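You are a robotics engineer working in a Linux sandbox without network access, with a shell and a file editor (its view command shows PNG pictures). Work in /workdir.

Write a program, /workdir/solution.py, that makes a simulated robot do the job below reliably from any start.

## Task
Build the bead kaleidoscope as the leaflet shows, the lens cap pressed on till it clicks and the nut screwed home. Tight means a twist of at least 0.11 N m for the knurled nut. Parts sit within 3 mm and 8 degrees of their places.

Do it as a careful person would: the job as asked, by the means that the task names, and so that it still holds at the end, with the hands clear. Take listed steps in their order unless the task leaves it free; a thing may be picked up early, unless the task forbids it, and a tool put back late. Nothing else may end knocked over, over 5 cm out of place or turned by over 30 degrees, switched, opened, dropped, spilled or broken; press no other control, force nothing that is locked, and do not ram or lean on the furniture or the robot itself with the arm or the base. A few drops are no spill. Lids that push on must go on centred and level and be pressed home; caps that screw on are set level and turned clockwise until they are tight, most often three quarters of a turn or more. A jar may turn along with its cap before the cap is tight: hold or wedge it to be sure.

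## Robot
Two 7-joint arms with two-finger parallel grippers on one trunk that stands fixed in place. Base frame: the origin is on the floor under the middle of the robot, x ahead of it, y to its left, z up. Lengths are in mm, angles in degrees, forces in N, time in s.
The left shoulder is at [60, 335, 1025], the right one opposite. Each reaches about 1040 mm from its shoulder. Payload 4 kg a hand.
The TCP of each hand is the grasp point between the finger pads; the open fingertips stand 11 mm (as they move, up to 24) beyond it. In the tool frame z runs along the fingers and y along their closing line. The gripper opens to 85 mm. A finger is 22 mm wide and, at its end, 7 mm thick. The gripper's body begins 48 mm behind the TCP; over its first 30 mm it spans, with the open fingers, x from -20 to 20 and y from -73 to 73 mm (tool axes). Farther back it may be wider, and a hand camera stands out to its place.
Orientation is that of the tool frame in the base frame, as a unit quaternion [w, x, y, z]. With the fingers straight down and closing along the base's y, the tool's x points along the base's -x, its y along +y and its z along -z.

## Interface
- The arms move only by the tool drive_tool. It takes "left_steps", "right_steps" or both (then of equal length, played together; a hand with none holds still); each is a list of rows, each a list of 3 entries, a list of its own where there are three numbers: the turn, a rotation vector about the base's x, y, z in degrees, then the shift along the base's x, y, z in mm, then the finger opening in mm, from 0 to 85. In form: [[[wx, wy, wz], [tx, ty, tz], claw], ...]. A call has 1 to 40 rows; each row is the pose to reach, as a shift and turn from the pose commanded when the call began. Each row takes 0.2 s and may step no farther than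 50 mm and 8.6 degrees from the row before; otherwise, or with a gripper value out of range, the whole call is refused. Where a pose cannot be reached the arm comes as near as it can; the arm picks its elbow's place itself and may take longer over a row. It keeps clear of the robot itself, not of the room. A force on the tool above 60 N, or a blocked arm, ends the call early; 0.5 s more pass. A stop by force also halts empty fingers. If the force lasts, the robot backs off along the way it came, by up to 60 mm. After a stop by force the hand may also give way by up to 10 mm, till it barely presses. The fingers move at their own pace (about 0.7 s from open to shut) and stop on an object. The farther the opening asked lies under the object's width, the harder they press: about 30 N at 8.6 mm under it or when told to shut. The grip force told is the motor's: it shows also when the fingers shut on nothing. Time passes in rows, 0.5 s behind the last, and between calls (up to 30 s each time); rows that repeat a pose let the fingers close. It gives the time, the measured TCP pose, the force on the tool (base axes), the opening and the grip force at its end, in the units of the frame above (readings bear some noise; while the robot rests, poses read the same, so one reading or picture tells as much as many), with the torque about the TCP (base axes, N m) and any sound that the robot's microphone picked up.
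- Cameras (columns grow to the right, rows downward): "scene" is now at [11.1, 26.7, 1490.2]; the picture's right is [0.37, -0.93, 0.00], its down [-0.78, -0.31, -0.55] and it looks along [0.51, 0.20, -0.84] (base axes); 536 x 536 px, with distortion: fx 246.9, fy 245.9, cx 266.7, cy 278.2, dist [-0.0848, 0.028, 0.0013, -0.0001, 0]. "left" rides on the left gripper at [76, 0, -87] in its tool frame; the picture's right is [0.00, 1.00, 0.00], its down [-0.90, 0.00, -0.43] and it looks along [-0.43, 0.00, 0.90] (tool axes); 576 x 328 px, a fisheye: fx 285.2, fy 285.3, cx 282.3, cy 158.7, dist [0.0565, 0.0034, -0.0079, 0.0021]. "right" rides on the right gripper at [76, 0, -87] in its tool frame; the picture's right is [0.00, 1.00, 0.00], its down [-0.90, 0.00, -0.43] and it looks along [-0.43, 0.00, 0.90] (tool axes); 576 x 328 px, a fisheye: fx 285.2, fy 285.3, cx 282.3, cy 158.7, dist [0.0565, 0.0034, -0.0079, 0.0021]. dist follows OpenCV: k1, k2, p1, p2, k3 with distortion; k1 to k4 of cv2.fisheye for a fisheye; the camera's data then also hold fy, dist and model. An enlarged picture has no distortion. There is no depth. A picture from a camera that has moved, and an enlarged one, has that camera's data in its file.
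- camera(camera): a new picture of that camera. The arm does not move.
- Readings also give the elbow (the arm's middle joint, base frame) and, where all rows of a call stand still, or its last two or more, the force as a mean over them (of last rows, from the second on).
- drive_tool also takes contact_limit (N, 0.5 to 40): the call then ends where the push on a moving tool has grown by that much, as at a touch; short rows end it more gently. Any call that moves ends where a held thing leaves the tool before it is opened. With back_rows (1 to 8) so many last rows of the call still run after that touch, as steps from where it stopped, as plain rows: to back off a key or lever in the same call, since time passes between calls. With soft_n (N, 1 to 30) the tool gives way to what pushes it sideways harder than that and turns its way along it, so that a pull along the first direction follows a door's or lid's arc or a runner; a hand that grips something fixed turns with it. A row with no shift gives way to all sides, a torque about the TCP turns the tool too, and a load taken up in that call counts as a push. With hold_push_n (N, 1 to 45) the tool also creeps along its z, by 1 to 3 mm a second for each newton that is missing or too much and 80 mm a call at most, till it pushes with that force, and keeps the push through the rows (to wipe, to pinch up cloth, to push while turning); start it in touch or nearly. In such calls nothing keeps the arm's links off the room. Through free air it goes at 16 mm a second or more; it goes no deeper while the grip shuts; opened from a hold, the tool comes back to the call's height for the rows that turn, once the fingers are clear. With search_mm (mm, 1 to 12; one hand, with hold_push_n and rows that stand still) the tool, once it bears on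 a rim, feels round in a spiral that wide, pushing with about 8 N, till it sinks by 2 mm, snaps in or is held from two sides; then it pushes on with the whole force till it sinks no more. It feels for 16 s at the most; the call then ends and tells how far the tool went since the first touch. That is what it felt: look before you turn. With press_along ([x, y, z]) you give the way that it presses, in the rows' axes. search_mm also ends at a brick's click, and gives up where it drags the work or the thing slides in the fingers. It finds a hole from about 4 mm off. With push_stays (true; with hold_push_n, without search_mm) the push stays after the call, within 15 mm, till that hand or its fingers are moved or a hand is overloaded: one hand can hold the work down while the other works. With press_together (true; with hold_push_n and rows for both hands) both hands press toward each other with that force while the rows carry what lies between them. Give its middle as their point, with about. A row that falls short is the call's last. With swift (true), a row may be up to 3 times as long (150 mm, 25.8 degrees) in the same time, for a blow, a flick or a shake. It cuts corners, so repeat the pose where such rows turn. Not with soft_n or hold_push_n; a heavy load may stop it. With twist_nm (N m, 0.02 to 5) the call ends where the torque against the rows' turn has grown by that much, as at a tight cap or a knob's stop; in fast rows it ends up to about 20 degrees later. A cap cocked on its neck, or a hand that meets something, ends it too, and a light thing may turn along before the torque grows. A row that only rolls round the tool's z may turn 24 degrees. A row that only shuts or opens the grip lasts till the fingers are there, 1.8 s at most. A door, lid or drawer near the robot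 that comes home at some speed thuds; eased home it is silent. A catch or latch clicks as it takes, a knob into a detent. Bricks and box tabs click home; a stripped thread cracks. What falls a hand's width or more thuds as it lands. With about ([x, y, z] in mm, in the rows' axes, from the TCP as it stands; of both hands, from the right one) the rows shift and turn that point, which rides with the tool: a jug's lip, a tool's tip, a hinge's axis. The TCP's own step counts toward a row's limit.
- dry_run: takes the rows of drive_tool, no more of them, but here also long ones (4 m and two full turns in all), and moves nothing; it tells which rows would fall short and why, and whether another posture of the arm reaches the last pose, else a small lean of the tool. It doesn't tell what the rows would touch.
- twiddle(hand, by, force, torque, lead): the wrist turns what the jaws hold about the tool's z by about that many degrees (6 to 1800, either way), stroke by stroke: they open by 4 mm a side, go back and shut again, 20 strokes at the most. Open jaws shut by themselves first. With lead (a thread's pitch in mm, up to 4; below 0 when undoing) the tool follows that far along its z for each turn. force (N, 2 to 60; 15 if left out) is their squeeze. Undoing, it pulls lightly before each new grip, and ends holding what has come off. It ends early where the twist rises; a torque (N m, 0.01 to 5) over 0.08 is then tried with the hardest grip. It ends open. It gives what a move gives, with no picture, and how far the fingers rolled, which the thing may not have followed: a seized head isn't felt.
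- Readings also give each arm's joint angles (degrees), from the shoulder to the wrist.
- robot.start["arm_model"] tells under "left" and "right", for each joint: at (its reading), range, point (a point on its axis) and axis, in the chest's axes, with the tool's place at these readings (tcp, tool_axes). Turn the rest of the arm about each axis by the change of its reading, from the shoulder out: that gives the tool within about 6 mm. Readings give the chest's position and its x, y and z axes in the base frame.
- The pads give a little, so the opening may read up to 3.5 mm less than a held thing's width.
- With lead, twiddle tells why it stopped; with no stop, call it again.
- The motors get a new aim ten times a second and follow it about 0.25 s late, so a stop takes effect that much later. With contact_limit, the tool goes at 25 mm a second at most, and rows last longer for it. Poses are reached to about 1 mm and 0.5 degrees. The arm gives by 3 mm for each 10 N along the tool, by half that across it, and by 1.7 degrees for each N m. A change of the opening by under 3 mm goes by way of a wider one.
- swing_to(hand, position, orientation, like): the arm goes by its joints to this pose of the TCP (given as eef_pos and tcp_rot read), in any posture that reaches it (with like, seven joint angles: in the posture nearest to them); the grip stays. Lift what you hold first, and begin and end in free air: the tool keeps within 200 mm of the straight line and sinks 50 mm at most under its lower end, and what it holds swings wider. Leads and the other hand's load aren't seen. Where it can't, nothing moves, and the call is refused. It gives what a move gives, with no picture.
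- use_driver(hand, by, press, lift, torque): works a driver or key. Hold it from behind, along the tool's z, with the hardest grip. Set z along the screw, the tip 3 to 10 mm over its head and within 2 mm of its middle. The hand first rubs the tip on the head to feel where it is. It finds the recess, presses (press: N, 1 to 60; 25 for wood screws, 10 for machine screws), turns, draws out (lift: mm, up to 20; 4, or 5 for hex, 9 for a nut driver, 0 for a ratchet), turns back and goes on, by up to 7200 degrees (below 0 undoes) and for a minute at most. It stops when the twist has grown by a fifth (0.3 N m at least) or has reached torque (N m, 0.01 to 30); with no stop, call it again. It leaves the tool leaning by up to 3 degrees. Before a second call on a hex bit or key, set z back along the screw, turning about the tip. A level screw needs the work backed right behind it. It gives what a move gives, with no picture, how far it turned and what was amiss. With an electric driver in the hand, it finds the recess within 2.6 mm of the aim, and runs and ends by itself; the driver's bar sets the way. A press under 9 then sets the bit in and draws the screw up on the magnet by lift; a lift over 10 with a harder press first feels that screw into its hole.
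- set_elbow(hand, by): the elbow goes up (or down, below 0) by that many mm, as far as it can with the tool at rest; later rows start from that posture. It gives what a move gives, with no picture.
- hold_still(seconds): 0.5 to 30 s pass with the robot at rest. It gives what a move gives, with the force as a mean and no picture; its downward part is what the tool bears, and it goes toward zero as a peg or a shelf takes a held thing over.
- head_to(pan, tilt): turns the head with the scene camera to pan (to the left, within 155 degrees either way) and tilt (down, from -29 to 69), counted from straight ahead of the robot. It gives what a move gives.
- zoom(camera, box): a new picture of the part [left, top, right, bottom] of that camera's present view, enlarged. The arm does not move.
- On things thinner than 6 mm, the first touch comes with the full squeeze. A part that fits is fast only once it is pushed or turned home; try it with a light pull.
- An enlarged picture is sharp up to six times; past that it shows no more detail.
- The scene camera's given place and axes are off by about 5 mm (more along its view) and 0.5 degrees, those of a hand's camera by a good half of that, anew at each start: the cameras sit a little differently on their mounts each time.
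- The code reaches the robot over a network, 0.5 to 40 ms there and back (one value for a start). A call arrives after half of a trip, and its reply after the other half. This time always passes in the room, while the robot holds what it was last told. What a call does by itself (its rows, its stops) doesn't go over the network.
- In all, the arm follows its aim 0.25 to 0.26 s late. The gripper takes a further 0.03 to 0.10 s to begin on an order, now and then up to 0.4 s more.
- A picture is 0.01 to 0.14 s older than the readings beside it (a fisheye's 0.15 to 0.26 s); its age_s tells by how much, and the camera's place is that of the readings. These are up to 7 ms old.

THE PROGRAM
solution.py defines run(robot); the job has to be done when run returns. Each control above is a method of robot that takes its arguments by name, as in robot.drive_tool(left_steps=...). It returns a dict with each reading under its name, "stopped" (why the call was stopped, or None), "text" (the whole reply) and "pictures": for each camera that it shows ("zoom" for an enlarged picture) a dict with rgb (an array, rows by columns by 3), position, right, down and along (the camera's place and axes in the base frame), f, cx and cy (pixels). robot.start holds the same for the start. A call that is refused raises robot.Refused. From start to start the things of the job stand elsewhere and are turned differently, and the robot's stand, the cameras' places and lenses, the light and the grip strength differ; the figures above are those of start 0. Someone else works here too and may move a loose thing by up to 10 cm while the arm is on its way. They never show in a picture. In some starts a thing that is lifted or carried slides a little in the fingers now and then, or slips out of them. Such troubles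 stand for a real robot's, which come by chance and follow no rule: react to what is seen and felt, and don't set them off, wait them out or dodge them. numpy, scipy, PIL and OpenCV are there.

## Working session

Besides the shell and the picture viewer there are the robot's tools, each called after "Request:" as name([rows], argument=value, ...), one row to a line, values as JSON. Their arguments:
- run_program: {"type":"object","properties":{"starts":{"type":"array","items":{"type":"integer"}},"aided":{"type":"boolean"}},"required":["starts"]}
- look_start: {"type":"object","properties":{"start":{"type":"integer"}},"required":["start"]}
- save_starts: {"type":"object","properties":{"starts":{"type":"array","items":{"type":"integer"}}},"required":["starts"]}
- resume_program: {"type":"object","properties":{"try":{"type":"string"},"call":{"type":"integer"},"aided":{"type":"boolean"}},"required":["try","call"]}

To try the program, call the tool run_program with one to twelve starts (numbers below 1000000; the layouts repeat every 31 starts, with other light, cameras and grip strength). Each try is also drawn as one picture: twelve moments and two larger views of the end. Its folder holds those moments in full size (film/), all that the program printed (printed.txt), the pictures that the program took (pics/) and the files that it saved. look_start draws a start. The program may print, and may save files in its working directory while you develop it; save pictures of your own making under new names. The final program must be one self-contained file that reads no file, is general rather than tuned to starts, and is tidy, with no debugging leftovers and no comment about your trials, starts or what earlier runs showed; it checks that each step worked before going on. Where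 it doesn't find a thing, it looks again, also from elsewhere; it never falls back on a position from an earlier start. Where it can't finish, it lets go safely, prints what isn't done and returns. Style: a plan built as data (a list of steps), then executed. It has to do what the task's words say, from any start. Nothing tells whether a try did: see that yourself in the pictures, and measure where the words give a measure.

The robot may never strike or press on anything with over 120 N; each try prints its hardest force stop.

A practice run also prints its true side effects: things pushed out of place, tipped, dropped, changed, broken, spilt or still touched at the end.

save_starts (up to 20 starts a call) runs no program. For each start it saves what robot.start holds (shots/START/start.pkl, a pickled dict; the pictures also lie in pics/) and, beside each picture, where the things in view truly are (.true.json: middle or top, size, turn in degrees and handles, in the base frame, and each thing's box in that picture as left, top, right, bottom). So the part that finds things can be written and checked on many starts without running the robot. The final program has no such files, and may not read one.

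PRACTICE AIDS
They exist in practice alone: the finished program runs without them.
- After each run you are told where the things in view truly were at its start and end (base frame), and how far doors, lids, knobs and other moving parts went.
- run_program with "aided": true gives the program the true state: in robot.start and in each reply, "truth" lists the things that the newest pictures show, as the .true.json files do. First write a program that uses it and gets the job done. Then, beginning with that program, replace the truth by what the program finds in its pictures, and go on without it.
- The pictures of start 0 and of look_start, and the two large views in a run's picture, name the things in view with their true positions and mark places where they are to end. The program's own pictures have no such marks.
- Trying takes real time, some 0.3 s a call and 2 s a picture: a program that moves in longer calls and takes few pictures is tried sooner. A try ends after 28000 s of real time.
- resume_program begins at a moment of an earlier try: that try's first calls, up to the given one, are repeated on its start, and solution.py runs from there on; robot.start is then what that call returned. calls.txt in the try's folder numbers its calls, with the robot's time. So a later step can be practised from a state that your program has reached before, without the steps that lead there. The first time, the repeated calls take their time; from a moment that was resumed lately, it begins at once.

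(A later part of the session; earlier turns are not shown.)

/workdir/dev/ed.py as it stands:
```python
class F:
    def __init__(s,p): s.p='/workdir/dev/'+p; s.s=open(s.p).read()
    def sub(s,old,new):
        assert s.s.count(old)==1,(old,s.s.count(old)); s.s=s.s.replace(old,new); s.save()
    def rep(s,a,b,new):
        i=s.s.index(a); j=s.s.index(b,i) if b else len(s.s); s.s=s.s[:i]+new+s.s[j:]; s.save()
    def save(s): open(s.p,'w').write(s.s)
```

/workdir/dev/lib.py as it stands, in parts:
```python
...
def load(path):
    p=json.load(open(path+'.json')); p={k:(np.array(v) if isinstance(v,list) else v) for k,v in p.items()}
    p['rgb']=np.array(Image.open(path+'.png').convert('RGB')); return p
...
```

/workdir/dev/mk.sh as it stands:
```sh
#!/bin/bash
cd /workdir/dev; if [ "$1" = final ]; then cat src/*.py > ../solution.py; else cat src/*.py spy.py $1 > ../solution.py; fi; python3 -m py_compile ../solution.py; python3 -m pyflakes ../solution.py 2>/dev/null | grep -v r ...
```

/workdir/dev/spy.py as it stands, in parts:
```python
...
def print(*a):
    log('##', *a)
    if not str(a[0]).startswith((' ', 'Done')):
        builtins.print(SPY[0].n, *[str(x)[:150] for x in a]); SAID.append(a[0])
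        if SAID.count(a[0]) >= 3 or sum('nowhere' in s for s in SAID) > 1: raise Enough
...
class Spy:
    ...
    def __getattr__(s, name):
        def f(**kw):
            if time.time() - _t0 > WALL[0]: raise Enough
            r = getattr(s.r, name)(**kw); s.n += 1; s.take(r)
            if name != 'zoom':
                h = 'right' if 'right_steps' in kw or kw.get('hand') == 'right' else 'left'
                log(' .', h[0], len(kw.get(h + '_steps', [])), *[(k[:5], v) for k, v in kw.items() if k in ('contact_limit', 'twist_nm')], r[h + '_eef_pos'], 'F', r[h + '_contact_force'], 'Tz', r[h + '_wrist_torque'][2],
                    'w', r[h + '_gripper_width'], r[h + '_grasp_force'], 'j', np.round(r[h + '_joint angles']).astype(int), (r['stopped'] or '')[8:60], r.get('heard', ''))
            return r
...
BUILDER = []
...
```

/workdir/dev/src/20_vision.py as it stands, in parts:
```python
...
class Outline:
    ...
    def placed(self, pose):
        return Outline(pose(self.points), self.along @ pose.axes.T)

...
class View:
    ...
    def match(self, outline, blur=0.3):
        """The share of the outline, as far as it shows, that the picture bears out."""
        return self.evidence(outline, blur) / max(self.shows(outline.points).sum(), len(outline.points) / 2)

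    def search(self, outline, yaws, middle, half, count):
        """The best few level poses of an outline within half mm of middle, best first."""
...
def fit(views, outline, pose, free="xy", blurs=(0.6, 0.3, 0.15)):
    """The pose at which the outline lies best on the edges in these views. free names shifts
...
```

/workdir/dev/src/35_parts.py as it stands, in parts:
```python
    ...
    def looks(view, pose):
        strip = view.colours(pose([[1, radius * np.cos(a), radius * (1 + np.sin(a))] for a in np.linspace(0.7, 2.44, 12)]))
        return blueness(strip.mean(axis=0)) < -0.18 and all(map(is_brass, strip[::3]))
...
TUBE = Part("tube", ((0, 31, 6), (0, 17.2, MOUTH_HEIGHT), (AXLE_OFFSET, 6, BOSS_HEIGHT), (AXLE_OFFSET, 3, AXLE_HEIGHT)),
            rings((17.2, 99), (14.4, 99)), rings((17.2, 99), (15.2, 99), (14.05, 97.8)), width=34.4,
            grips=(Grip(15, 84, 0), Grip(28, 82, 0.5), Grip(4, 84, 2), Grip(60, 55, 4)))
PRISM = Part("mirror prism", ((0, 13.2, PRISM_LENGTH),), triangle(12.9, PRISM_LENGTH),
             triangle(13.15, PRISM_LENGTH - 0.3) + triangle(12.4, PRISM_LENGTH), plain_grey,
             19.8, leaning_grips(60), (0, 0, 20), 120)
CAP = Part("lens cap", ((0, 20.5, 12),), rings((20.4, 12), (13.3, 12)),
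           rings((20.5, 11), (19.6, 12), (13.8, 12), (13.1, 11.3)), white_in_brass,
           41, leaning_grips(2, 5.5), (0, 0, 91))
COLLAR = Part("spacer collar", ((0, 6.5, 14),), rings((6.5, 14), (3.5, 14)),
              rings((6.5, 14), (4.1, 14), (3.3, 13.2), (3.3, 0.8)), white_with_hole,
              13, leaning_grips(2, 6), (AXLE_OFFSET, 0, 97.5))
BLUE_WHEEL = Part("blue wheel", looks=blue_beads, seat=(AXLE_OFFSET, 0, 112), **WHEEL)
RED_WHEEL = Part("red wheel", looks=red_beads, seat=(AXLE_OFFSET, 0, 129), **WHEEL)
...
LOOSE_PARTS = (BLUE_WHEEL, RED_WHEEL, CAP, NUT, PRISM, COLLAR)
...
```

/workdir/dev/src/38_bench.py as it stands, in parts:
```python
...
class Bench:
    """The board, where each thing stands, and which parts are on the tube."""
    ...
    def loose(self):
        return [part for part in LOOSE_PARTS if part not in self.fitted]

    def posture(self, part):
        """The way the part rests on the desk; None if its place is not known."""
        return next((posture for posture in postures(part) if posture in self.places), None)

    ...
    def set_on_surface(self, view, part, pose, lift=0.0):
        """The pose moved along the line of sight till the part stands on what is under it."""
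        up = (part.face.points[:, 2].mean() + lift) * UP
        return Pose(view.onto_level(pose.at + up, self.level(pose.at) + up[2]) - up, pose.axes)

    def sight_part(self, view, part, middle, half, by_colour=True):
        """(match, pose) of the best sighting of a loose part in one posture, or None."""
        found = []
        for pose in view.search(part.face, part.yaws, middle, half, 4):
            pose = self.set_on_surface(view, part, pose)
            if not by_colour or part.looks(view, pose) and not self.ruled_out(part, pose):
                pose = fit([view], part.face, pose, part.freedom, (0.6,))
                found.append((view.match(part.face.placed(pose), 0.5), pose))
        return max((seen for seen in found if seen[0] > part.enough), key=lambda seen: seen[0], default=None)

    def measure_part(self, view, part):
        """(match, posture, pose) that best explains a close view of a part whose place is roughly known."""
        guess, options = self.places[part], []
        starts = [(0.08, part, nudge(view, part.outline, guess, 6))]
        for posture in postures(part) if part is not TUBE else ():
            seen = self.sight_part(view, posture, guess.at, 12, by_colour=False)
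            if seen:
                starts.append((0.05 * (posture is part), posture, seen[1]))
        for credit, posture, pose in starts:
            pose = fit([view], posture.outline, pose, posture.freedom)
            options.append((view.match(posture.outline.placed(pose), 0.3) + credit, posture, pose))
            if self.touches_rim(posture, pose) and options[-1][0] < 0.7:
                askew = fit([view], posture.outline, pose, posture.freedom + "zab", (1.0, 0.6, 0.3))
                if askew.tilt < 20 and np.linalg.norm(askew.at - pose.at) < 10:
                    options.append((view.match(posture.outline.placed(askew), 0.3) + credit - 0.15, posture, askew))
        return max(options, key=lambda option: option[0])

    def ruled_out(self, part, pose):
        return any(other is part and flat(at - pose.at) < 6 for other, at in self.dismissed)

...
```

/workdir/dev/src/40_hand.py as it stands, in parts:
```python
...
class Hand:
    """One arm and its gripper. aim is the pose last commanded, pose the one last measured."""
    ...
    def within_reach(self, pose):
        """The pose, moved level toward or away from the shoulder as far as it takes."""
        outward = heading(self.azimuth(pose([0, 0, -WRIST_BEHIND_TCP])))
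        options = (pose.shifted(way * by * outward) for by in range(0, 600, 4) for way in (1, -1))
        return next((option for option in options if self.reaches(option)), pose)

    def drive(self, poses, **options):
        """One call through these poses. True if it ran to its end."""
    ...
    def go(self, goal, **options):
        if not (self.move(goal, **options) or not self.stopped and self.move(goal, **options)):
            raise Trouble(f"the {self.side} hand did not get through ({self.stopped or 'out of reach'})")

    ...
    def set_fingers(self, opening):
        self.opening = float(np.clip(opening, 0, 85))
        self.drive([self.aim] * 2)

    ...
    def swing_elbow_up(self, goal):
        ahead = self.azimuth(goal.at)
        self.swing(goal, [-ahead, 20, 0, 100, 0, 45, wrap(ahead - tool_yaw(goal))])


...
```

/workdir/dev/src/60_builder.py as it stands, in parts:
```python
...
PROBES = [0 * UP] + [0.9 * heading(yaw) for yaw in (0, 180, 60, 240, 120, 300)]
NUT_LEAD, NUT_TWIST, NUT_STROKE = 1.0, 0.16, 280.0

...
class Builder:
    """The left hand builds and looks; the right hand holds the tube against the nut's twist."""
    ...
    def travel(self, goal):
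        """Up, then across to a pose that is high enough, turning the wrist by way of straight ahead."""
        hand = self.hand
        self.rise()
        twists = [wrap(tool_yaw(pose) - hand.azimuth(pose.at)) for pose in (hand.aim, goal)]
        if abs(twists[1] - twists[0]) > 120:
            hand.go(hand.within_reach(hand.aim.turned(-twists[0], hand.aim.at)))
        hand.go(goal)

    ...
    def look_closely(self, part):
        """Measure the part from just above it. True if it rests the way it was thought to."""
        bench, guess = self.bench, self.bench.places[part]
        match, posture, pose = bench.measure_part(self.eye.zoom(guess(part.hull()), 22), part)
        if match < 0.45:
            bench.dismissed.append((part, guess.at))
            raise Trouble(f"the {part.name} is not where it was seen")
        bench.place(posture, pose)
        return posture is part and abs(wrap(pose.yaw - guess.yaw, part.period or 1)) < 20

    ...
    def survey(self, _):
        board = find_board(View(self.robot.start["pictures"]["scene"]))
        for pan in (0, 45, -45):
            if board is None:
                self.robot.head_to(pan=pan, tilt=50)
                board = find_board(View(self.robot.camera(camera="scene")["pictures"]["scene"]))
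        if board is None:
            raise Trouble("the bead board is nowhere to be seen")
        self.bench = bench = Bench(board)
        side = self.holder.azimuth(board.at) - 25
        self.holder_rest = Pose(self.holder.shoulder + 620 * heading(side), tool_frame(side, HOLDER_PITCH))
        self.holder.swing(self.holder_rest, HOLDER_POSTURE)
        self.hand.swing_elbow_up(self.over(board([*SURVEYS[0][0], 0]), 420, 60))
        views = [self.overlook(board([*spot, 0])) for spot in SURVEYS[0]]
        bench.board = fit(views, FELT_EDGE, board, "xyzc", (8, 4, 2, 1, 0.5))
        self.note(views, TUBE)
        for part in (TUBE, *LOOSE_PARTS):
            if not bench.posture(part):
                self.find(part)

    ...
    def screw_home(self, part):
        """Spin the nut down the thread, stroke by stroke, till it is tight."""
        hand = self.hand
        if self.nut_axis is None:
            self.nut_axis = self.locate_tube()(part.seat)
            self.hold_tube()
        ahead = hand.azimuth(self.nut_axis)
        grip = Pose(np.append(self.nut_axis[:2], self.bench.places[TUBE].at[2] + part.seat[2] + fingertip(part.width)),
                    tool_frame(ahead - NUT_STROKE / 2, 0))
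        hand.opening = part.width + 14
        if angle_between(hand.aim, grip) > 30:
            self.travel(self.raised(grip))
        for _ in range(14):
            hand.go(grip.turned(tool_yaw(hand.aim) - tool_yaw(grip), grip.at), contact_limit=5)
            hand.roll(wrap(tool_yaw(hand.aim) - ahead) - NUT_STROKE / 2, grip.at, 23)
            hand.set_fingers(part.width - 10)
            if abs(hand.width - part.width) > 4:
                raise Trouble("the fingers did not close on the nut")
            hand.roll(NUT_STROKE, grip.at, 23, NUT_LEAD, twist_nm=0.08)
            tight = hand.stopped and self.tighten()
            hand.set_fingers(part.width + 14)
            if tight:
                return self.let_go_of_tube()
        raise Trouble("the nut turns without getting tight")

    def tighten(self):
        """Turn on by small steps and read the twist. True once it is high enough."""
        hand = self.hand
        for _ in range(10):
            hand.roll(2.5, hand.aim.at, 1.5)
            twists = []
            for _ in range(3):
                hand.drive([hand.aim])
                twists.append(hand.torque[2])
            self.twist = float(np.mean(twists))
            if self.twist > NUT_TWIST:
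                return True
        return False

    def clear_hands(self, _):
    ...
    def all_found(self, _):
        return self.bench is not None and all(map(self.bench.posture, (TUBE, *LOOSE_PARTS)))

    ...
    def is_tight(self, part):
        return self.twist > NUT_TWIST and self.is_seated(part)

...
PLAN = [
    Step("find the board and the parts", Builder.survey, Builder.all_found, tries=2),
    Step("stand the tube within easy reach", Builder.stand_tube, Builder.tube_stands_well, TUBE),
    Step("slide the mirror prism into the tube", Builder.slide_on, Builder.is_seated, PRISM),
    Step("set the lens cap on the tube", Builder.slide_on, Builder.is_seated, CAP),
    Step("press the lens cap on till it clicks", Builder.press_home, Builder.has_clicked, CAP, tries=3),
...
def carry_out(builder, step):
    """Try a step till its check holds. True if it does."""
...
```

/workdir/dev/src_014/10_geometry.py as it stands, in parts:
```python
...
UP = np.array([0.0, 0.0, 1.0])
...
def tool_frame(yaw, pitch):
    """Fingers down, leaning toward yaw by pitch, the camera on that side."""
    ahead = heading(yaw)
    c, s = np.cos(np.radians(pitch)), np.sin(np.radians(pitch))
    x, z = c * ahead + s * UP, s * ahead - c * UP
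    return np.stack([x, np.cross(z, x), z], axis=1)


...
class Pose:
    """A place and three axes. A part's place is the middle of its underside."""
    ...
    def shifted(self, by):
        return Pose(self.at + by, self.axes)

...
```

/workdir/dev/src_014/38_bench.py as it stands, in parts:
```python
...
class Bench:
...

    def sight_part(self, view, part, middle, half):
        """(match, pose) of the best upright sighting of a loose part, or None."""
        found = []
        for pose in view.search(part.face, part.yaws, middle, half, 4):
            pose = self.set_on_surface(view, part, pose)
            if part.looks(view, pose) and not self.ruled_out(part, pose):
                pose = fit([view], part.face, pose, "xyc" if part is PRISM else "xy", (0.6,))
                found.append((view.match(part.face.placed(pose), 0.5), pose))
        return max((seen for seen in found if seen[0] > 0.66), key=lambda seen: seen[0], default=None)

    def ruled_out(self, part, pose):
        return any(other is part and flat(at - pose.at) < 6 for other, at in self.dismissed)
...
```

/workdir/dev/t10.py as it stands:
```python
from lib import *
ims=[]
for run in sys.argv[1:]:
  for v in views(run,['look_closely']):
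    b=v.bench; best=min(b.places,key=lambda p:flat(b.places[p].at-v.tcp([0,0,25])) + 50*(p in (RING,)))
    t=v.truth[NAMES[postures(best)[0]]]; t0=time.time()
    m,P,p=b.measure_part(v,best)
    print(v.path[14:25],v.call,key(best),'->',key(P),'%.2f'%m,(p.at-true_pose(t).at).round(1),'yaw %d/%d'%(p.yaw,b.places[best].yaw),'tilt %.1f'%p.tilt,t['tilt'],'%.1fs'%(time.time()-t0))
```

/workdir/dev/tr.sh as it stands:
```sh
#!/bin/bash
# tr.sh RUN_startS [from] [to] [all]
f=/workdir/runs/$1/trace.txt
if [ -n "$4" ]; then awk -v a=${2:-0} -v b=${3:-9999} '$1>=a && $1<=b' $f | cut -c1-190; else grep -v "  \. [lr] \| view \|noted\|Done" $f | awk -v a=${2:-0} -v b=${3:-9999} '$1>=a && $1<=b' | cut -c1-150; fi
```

View /workdir/pics/m.png

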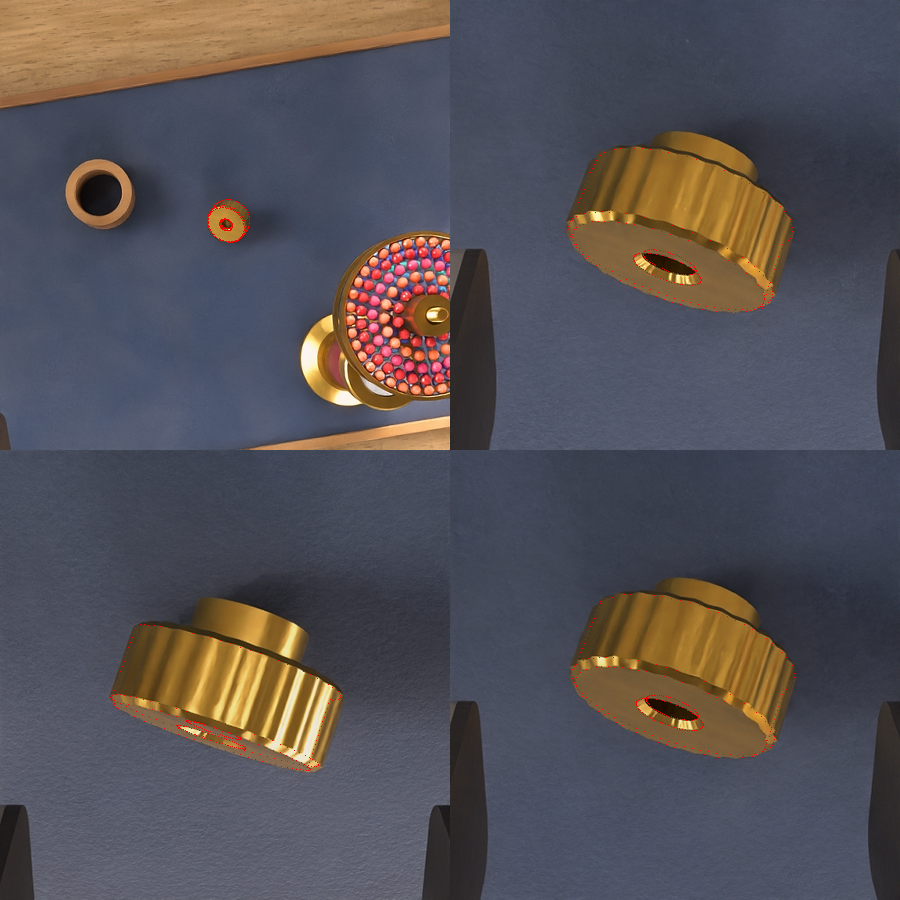

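```bash
cd /workdir/dev && cat > e.py <<'E'
from ed import F
b=F('src/38_bench.py')
b.rep('''    def sight_part(self''','''    def measure_part''','''    def sight_part(self, view, part, middle, half):
        """(match, pose) of the best sighting of a loose part in one posture, or None."""
        found = []
        for pose in view.search(part.face, part.yaws, middle, half, 4):
            pose = self.set_on_surface(view, part, pose)
            if part.looks(view, pose) and not self.ruled_out(part, pose):
                pose = fit([view], part.face, pose, part.freedom, (0.6,))
                found.append((view.match(part.face.placed(pose), 0.5), pose))
        return max((seen for seen in found if seen[0] > part.enough), key=lambda seen: seen[0], default=None)

''')
b.sub('''            seen = self.sight_part(view, posture, guess.at, 12, by_colour=False)
            if seen:
                starts.append((0.05 * (posture is part), posture, seen[1]))
''','''            starts += [(0.05 * (posture is part), posture, self.set_on_surface(view, posture, pose))
                       for pose in view.search(posture.face, posture.yaws, guess.at, 12, 2)]
''')
E
python3 e.py; python3 t10.py 017_start14 017_start11 017_start13 '016_start*' '015_start*' '014_start*' | grep -v "[0-9] \([a-z #0-9]*\) -> \1 \(0.[89]\|1.0\)"
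cat > x2.py <<'E'

# ======== experiment: squeeze
def _run(robot):
    B = Builder.__new__(Builder); BUILDER.append(B); B.twist = 0
    h = Hand(robot, 'left')
    for o in (16, 10, 0, 16, 0):
        h.set_fingers(o); h.drive([h.aim] * 4)
    h.set_fingers(40)
    r = robot.twiddle(hand='left', by=30, force=60, torque=0.2, lead=1); builtins.print(r['text'][:900])
E
cp ../runs/017_start10/calls.txt /tmp/c.txt; sed -n 258p /tmp/c.txt; ./mk.sh x2.py
```

```text
017_start14 76 lens cap -> lens cap#1 0.21 [-16.6  21.3   0.2] yaw 138/0 tilt 0.0 0 0.7s
017_start14 187 knurled nut -> knurled nut#3 0.76 [ 0.8 -0.6  7.2] yaw -168/0 tilt 0.0 43 1.2s
017_start14 196 knurled nut#2 -> knurled nut#3 0.62 [0.8 0.3 7.2] yaw -167/0 tilt 0.0 43 1.4s
017_start14 256 knurled nut -> knurled nut#3 0.75 [ 0.4 -0.2  7.2] yaw -168/0 tilt 0.0 43 1.2s
017_start11 147 knurled nut -> knurled nut#1 0.23 [ 70.7 -70.5  -0.5] yaw -46/0 tilt 0.0 0 1.8s
017_start13 54 lens cap -> lens cap#1 0.28 [-74.1  54.7  -0. ] yaw 45/0 tilt 0.0 0 2.2s
016_start0/ 55 knurled nut -> knurled nut#2 0.77 [1.  0.7 1.5] yaw 0/0 tilt 0.0 180 1.5s
016_start5/ 52 knurled nut#1 -> knurled nut#1 0.79 [ 0.5 -0.5  5.1] yaw 178/177 tilt 0.0 90 1.3s
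016_start5/ 70 knurled nut -> knurled nut#2 0.77 [ 0.6 -0.1  0.1] yaw 0/0 tilt 0.0 180 1.4s
016_start5/ 90 knurled nut#1 -> knurled nut#1 0.74 [0.3 0.9 4.1] yaw -8/-6 tilt 0.0 90 1.3s
016_start6/ 17 blue wheel -> blue wheel 0.06 [ 56.3 -39.5   0.9] yaw 0/0 tilt 0.0 0 0.3s
016_start6/ 43 blue wheel -> blue wheel#1 0.99 [ 0.6 -0.8  0.9] yaw 0/0 tilt 0.0 180 0.3s
016_start6/ 72 blue wheel -> blue wheel 0.75 [-1.7 -0.6  1.9] yaw 0/0 tilt 0.0 3 0.6s
015_start0/ 17 spacer collar -> spacer collar 0.75 [-0.2  1.2  1.4] yaw 0/0 tilt 0.0 0 1.0s
015_start0/ 49 spacer collar -> spacer collar 0.09 [-63.3 -30.3   1.4] yaw 0/0 tilt 0.0 180 0.6s
015_start3/ 51 knurled nut -> knurled nut 0.11 [40.2 34.   0.1] yaw 0/0 tilt 0.0 0 1.2s
015_start5/ 33 lens cap -> lens cap 0.15 [-101.2  -14.9   -0.6] yaw 0/0 tilt 0.0 180 0.5s
015_start5/ 43 lens cap -> lens cap#2 0.92 [-0.   0.2 -0.6] yaw 0/0 tilt 0.0 180 0.8s
015_start5/ 64 lens cap#1 -> lens cap#1 0.42 [115.6  56.6   0.4] yaw 113/31 tilt 0.0 90 0.8s
258 531.4 s drive_tool
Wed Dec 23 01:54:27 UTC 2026
```

Request:
resume_program(try="runs/017_start10", call=258, aided=true)

```text
start 10: the program ran to its end; ended at 549 s after 12 calls; force stops 0; side effects: scope tube is still touched; picture: runs/018_start10/film.png
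truly, at the start (base frame, mm): kaleidoscope tube middle [598.0, 266.0, 817.0], turned 152.0 degrees; mirror prism middle [482.0, 389.0, 778.0], turned 40.0 degrees; spacer collar middle [495.0, 317.0, 746.0], turned 107.0 degrees; blue bead wheel middle [843.0, 215.0, 747.0], turned -167.0 degrees; red bead wheel middle [680.0, 167.0, 747.0], turned -100.0 degrees; lens cap middle [430.0, 484.0, 736.0], turned -1.0 degrees; knurled nut middle [751.0, 256.0, 746.0], turned 69.0 degrees; blue bead board middle [661.0, 309.0, 742.0], turned -46.0 degrees
truly, at the end (base frame, mm): kaleidoscope tube middle [608.0, 294.0, 818.0], turned 34.0 degrees; mirror prism middle [607.0, 295.0, 798.0], turned 64.0 degrees; spacer collar middle [631.0, 309.0, 844.0], turned 101.0 degrees; blue bead wheel middle [630.0, 309.0, 859.0], turned -126.0 degrees; red bead wheel middle [631.0, 308.0, 876.0], turned -46.0 degrees; lens cap middle [607.0, 293.0, 837.0], turned 48.0 degrees; knurled nut middle [631.0, 309.0, 893.0], turned 75.0 degrees; blue bead board middle [661.0, 309.0, 742.0], turned -46.0 degrees; kaleidoscope leaflet middle [918.0, 455.0, 863.0], turned -55.0 degrees
t: 549.1
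left_eef_pos: [630.6, 309.8, 907.9]
left_tcp_rot: [-0.001, 0.821, -0.572, 0.0]
left_contact_force: [-0.3, -0.8, 0.6]
left_mean force: [0.15, 0.03, -0.15]
left_wrist_torque: [-0.01, -0.01, 0.03]
left_gripper_width: 39.7
left_grasp_force: 0.0
left_joint angles: [-10.0, 44.2, -23.7, 70.2, 17.5, 69.0, 55.8]
left_elbow: [343.7, 388.8, 1328.5]
right_eef_pos: [599.9, 286.1, 790.3]
right_tcp_rot: [-0.236, 0.756, 0.338, 0.509]
right_contact_force: [-0.1, 1.3, -0.1]
right_mean force: [-0.54, 0.58, 0.08]
right_wrist_torque: [-0.06, -0.08, 0.02]
right_gripper_width: 33.1
right_grasp_force: 22.0
right_joint angles: [37.8, 69.8, -18.6, 84.9, -3.5, -41.6, 19.6]
right_elbow: [377.2, -93.0, 1173.1]
chest position: [-0.1, 0.1, 1024.9]
chest axes: [[1.0, 0.0, 0.0], [0.0, 1.0, 0.0], [0.0, 0.0, 1.0]]
head pan, tilt: [28.0, 48.5]
fingers rolled: 30.0
strokes: 1
twist 0.00 wall 992
```

```bash
cd /workdir/dev && cut -c1-140 ../runs/018_start10/trace.txt
```

```text
  1  532  933  . l 2 [630.6, 309.4, 908.1] F [-0.8, -1.5, -0.3] Tz -0.07 w 26.6 20.7 j [ -7  43 -17  71  12  68  29]  
  2  534  938  . l 4 [630.6, 309.5, 908.1] F [0.7, -1.5, -1.0] Tz -0.07 w 26.6 20.5 j [ -7  43 -17  71  12  68  29]  
  3  535  941  . l 2 [630.6, 309.5, 908.1] F [0.6, -0.7, -0.2] Tz -0.03 w 26.6 20.4 j [ -7  43 -17  71  12  68  29]  
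  4  536  946  . l 4 [630.6, 309.5, 908.1] F [1.3, -2.6, 0.1] Tz -0.07 w 26.6 20.4 j [ -7  43 -17  71  12  68  29]  
  5  537  949  . l 2 [630.6, 309.5, 908.1] F [-0.3, -0.9, -0.6] Tz -0.04 w 26.6 20.1 j [ -7  43 -17  71  12  68  29]  
  6  538  954  . l 4 [630.6, 309.5, 908.1] F [0.3, -2.0, 0.4] Tz -0.04 w 26.6 20.3 j [ -7  43 -17  71  12  68  29]  
  7  539  957  . l 2 [630.6, 309.5, 908.1] F [0.8, -0.9, -0.2] Tz -0.06 w 26.6 20.6 j [ -7  43 -17  71  12  68  29]  
  8  540  962  . l 4 [630.6, 309.5, 908.1] F [0.6, -0.6, -0.3] Tz -0.06 w 26.6 20.4 j [ -7  43 -17  71  12  68  29]  
  9  542  966  . l 2 [630.6, 309.5, 908.1] F [0.7, -1.6, 0.6] Tz -0.04 w 26.6 20.3 j [ -7  43 -17  71  12  68  29]  
 10  543  971  . l 4 [630.6, 309.5, 908.1] F [0.9, -0.8, 0.5] Tz -0.07 w 26.6 20.8 j [ -7  43 -17  71  12  68  29]  
 11  544  974  . l 2 [630.6, 309.6, 908.1] F [-1.1, 0.7, 0.4] Tz 0.01 w 40.7 0.0 j [ -7  43 -17  71  12  68  29]  
 12  549  992  . l 0 [630.6, 309.8, 907.9] F [-0.3, -0.8, 0.6] Tz 0.03 w 39.7 0.0 j [-10  44 -24  70  18  69  56]  
```

```bash
cd /workdir/dev && cat > e.py <<'E'
from ed import F
u=F('src/60_builder.py')
u.sub("        if match < 0.45:\n            bench.dis","        if match < 0.52:\n            bench.dis")
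u.sub("NUT_LEAD, NUT_TWIST, NUT_STROKE = 1.0, 0.16, 280.0","""NUT_LEAD, NUT_STROKE = 1.0, 280.0
TWIST_AIMED_AT, TWIST_ENOUGH = 0.16, 0.135      # the second counts if the fingers keep slipping on the knurl""")
u.sub('''        hand = self.hand
        if self.nut_axis is None:''','''        hand, stalls = self.hand, 0
        if self.nut_axis is None:''')
u.sub('''            tight = hand.stopped and self.tighten()
            hand.set_fingers(part.width + 14)
            if tight:
''','''            if hand.stopped:
                stalls += 1
                self.tighten()
            hand.set_fingers(part.width + 14)
            if self.twist > (TWIST_AIMED_AT if stalls < 4 else TWIST_ENOUGH):
''')
u.sub('''and read the twist. True once it is high enough."""''','''and note the highest twist."""''')
u.sub('''            self.twist = float(np.mean(twists))
            if self.twist > NUT_TWIST:
                return True
        return False
''','''            self.twist = max(self.twist, np.mean(twists))
            if self.twist > TWIST_AIMED_AT:
                return
''')
u.sub("return self.twist > NUT_TWIST and","return self.twist > TWIST_ENOUGH and")
u.sub('''        for part in (TUBE, *LOOSE_PARTS):
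            if not bench.posture(part):''','''        for part in (TUBE, *bench.loose()):
            if not bench.posture(part):''')
u.sub("all(map(self.bench.posture, (TUBE, *LOOSE_PARTS)))","all(map(self.bench.posture, (TUBE, *self.bench.loose())))")
E
python3 e.py; ls ../shots | head -3; python3 - <<'E'
import pickle,glob
s=pickle.load(open(sorted(glob.glob('/workdir/shots/*/start.pkl'))[0],'rb'))
import json,numpy as np
print({k:np.array(s['arm_model'][k]['point'][1]).tolist() for k in ('left','right')})
E
cat > r.py <<'E'

# ======== resume harness: NFIT parts are on; goes on with step FIRST
def _run(spy):
    r = spy.r; st = dict(r.start)
    st['arm_model'] = {k: {'point': [None, p]} for k, p in SHOULDERS.items()}
    spy.start = st; h = Hand(spy, 'left'); h.set_fingers(h.width + 12)
    h.go(h.within_reach(h.aim.shifted(max(0, 960 - h.aim.at[2]) * UP))); h.set_fingers(85)
    side = -60; h.drive([h.aim] * 4)
    h.swing_elbow_up(Pose(np.array([400., 490, 1110]), tool_frame(60, 0)))
    spy.head_to(pan=21.7, tilt=56.8)
    pics = {c: spy.camera(camera=c)['pictures'][c] for c in ('left', 'scene')}
    st.update(spy.hold_still(seconds=0.5)); st['pictures'] = pics
    init = Bench.__init__
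    def preset(self, board): init(self, board); self.fitted += [PRISM, CAP, COLLAR, BLUE_WHEEL, RED_WHEEL][:NFIT]
    Bench.__init__ = preset
    B = Builder(spy); B.unsure = True
    for step in PLAN[:1] + PLAN[FIRST:LAST]:
        if not carry_out(B, step): return print('Not done', step.title)
        print('Done:', step.title)
E
```

```text
0
1
10
{'left': [60.1, 335.4, 0.0], 'right': [63.7, -333.9, 0.0]}
```

```bash
cd /workdir/dev && cat > rs.sh <<'E'
#!/bin/bash
# rs.sh NFIT FIRST LAST [extra]
cd /workdir/dev; (echo "SHOULDERS={'left':[60.1,335.4,0.],'right':[63.7,-333.9,0.]}; NFIT,FIRST,LAST=$1,$2,$3"; cat r.py $4) > /tmp/r_.py; ./mk.sh /tmp/r_.py
E
chmod +x rs.sh; ./rs.sh 5 8 9
```

```text
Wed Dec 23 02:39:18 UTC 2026
```

Request:
resume_program(try="runs/017_start14", call=177, aided=true)

```text
start 14: the program crashed; ended at 369 s after 8 calls; force stops 0; side effects: none; picture: runs/019_start14/film.png
truly, at the start (base frame, mm): kaleidoscope tube middle [685.0, 277.0, 817.0], turned 155.0 degrees; mirror prism middle [440.0, 379.0, 778.0], turned 18.0 degrees; spacer collar middle [753.0, 363.0, 746.0], turned 73.0 degrees; blue bead wheel middle [851.0, 218.0, 747.0], turned -43.0 degrees; red bead wheel middle [747.0, 139.0, 747.0], turned -137.0 degrees; lens cap middle [676.0, 428.0, 745.0], turned -56.0 degrees; knurled nut middle [665.0, 363.0, 746.0], turned -146.0 degrees; blue bead board middle [678.0, 304.0, 742.0], turned -43.0 degrees
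truly, at the end (base frame, mm): kaleidoscope tube middle [636.0, 242.0, 817.0], turned 18.0 degrees; blue bead wheel middle [662.0, 250.0, 859.0], turned -12.0 degrees; red bead wheel middle [662.0, 250.0, 876.0], turned -129.0 degrees; lens cap middle [635.0, 241.0, 836.0], turned -60.0 degrees; knurled nut middle [658.0, 357.0, 749.0], turned -138.0 degrees
Traceback (most recent call last):
  File "solution.py", line 1638, in run
    try: _run(Spy(robot))
         ~~~~^^^^^^^^^^^^
  File "solution.py", line 1653, in _run
    pics = {c: spy.camera(camera=c)['pictures'][c] for c in ('left', 'scene')}
               ~~~~~~~~~~^^^^^^^^^^
  File "solution.py", line 1589, in f
    log(' .', h[0], len(kw.get(h + '_steps', [])), *[(k[:5], v) for k, v in kw.items() if k in ('contact_limit', 'twist_nm')], r[h + '_eef_pos'], 'F', r[h + '_contact_force'], 'Tz', r[h + '_wrist_torque'][2],
                                                                                                                               ~^^^^^^^^^^^^^^^^
KeyError: 'left_eef_pos'
```

```bash
cd /workdir/dev && sed -i "s/if name != 'zoom':/if name not in ('zoom', 'camera'):/" spy.py && ./rs.sh 5 8 9
```

```text
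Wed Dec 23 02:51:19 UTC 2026
```

Request:
resume_program(try="runs/017_start14", call=177, aided=true)

```text
start 14: the program ran to its end; ended at 565 s after 105 calls; force stops 0; side effects: scope tube is still touched; picture: runs/020_start14/film.png
truly, at the start (base frame, mm): kaleidoscope tube middle [685.0, 277.0, 817.0], turned 155.0 degrees; mirror prism middle [440.0, 379.0, 778.0], turned 18.0 degrees; spacer collar middle [753.0, 363.0, 746.0], turned 73.0 degrees; blue bead wheel middle [851.0, 218.0, 747.0], turned -43.0 degrees; red bead wheel middle [747.0, 139.0, 747.0], turned -137.0 degrees; lens cap middle [676.0, 428.0, 745.0], turned -56.0 degrees; knurled nut middle [665.0, 363.0, 746.0], turned -146.0 degrees; blue bead board middle [678.0, 304.0, 742.0], turned -43.0 degrees
truly, at the end (base frame, mm): kaleidoscope tube middle [663.0, 217.0, 817.0], turned 27.0 degrees; spacer collar middle [687.0, 229.0, 844.0], turned 97.0 degrees; blue bead wheel middle [687.0, 229.0, 859.0], turned -3.0 degrees; red bead wheel middle [686.0, 228.0, 876.0], turned -120.0 degrees; lens cap middle [662.0, 216.0, 836.0], turned -51.0 degrees; knurled nut middle [687.0, 229.0, 898.0], turned 139.0 degrees; blue bead board middle [678.0, 304.0, 742.0], turned -43.0 degrees; kaleidoscope leaflet middle [868.0, 530.0, 863.0], turned -57.0 degrees
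twist 0.00 wall 482
```

```bash
cd /workdir/dev && ./tr.sh 020_start14
```

```text
 24  389   97 TUBE [635.6 235.8 739.9] 28 (err, ([ 1.4, -5.7,  0.9]), 10, tilt, 0)
 26  392  110 found knurled nut [654.2 355.6 739.9] 0 (err, ([-3.8, -1.4,  7.9]), , tilt, 43)
 29  400  130 close False knurled nut#3 [658.6 356.9 739.9] -168 (err, ([ 0.6, -0.1,  7.9]), , tilt, 43)
 29  400  130 NO ROOM knurled nut
 32  405  145 TUBE [634.1 239.9 739.9] 19 (err, ([-0.1, -1.5,  0.9]), 1, tilt, 0)
 43  425  182 TUBE [662.3 217.9 739.9] 19 (err, ([ 0.1, -0.5,  0.9]), 1, tilt, 0)
 45  427  195 found knurled nut [654.2 355.8 739.9] 0 (err, ([-3.8, -1.2,  7.9]), , tilt, 43)
 48  436  217 close False knurled nut#3 [658.4 356.8 739.9] -168 (err, ([ 0.4, -0.2,  7.9]), , tilt, 43)
 52  446  237 close True knurled nut#3 [658.3 356.6 739.9] -168 (err, ([ 0.3, -0.4,  7.9]), , tilt, 43)
 56  453  244 TOOK knurled nut#3 p0 l5 t0 y12 [ 0.   0.  28.6] w 26.1
 61  465  264 PUT [595.1 359.5 768.6]
 65  476  285 found knurled nut#3 [596.  358.9 739.9] 59 (err, ([-0. , -1.1,  7.9]), , tilt, 43)
 68  488  311 close True knurled nut#3 [595.5 359.6 739.9] 56 (err, ([-0.5, -0.4,  7.9]), , tilt, 43)
 72  495  321 TOOK knurled nut#3 p0 l5 t43 y58 [-3.   0.  28.4] w 26.2
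 78  509  338 PUT [580.2 358.3 808. ]
 81  513  353 found knurled nut [632.8 359.6 739.9] 0 (err, ([ 0.8, -1.4,  0.9]), , tilt, 0)
 84  522  372 close True knurled nut [632.7 360.3 739.9] 0 (err, ([ 0.7, -0.7,  0.9]), , tilt, 0)
 88  528  381 TOOK knurled nut p0 l2 t0 y0 [ 0.5  0.  25.4] w 26.2
 91  532  398 load [ 0.2  0.3 25.4] moved [-0.2  0.3 -0. ] [665.6 218.7 915.3] 19 (err, ([ 0.6, -0.3,  1.3]), , tilt, 1)
 91  532  398 seat [689.7 227.7 739.9] match 0.86 [662.6 218.4 739.9] 19 (err, ([ 0.4, -0. ,  0.9]), 1, tilt, 0)
 97  543  424 load [ 1.   0.2 25.4] moved [ 0.8 -0.1 -0. ] [666.5 220.2 915.3] 19 (err, ([0.5, 0.2, 1.3]), , tilt, 1)
 97  543  424 seat [690.6 227.2 739.9] match 0.83 [663.5 217.9 739.9] 19 (err, ([ 0.3, -0.5,  0.9]), 1, tilt, 0)
101  550  441 lowered True height 152.7 (([690., 227., 892.]), 46.0, 0) (([663.2, 218.4, 739. ]), 18.0, 0)
```

```bash
cd /workdir/dev && ./mk.sh
```

```text
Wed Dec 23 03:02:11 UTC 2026
```

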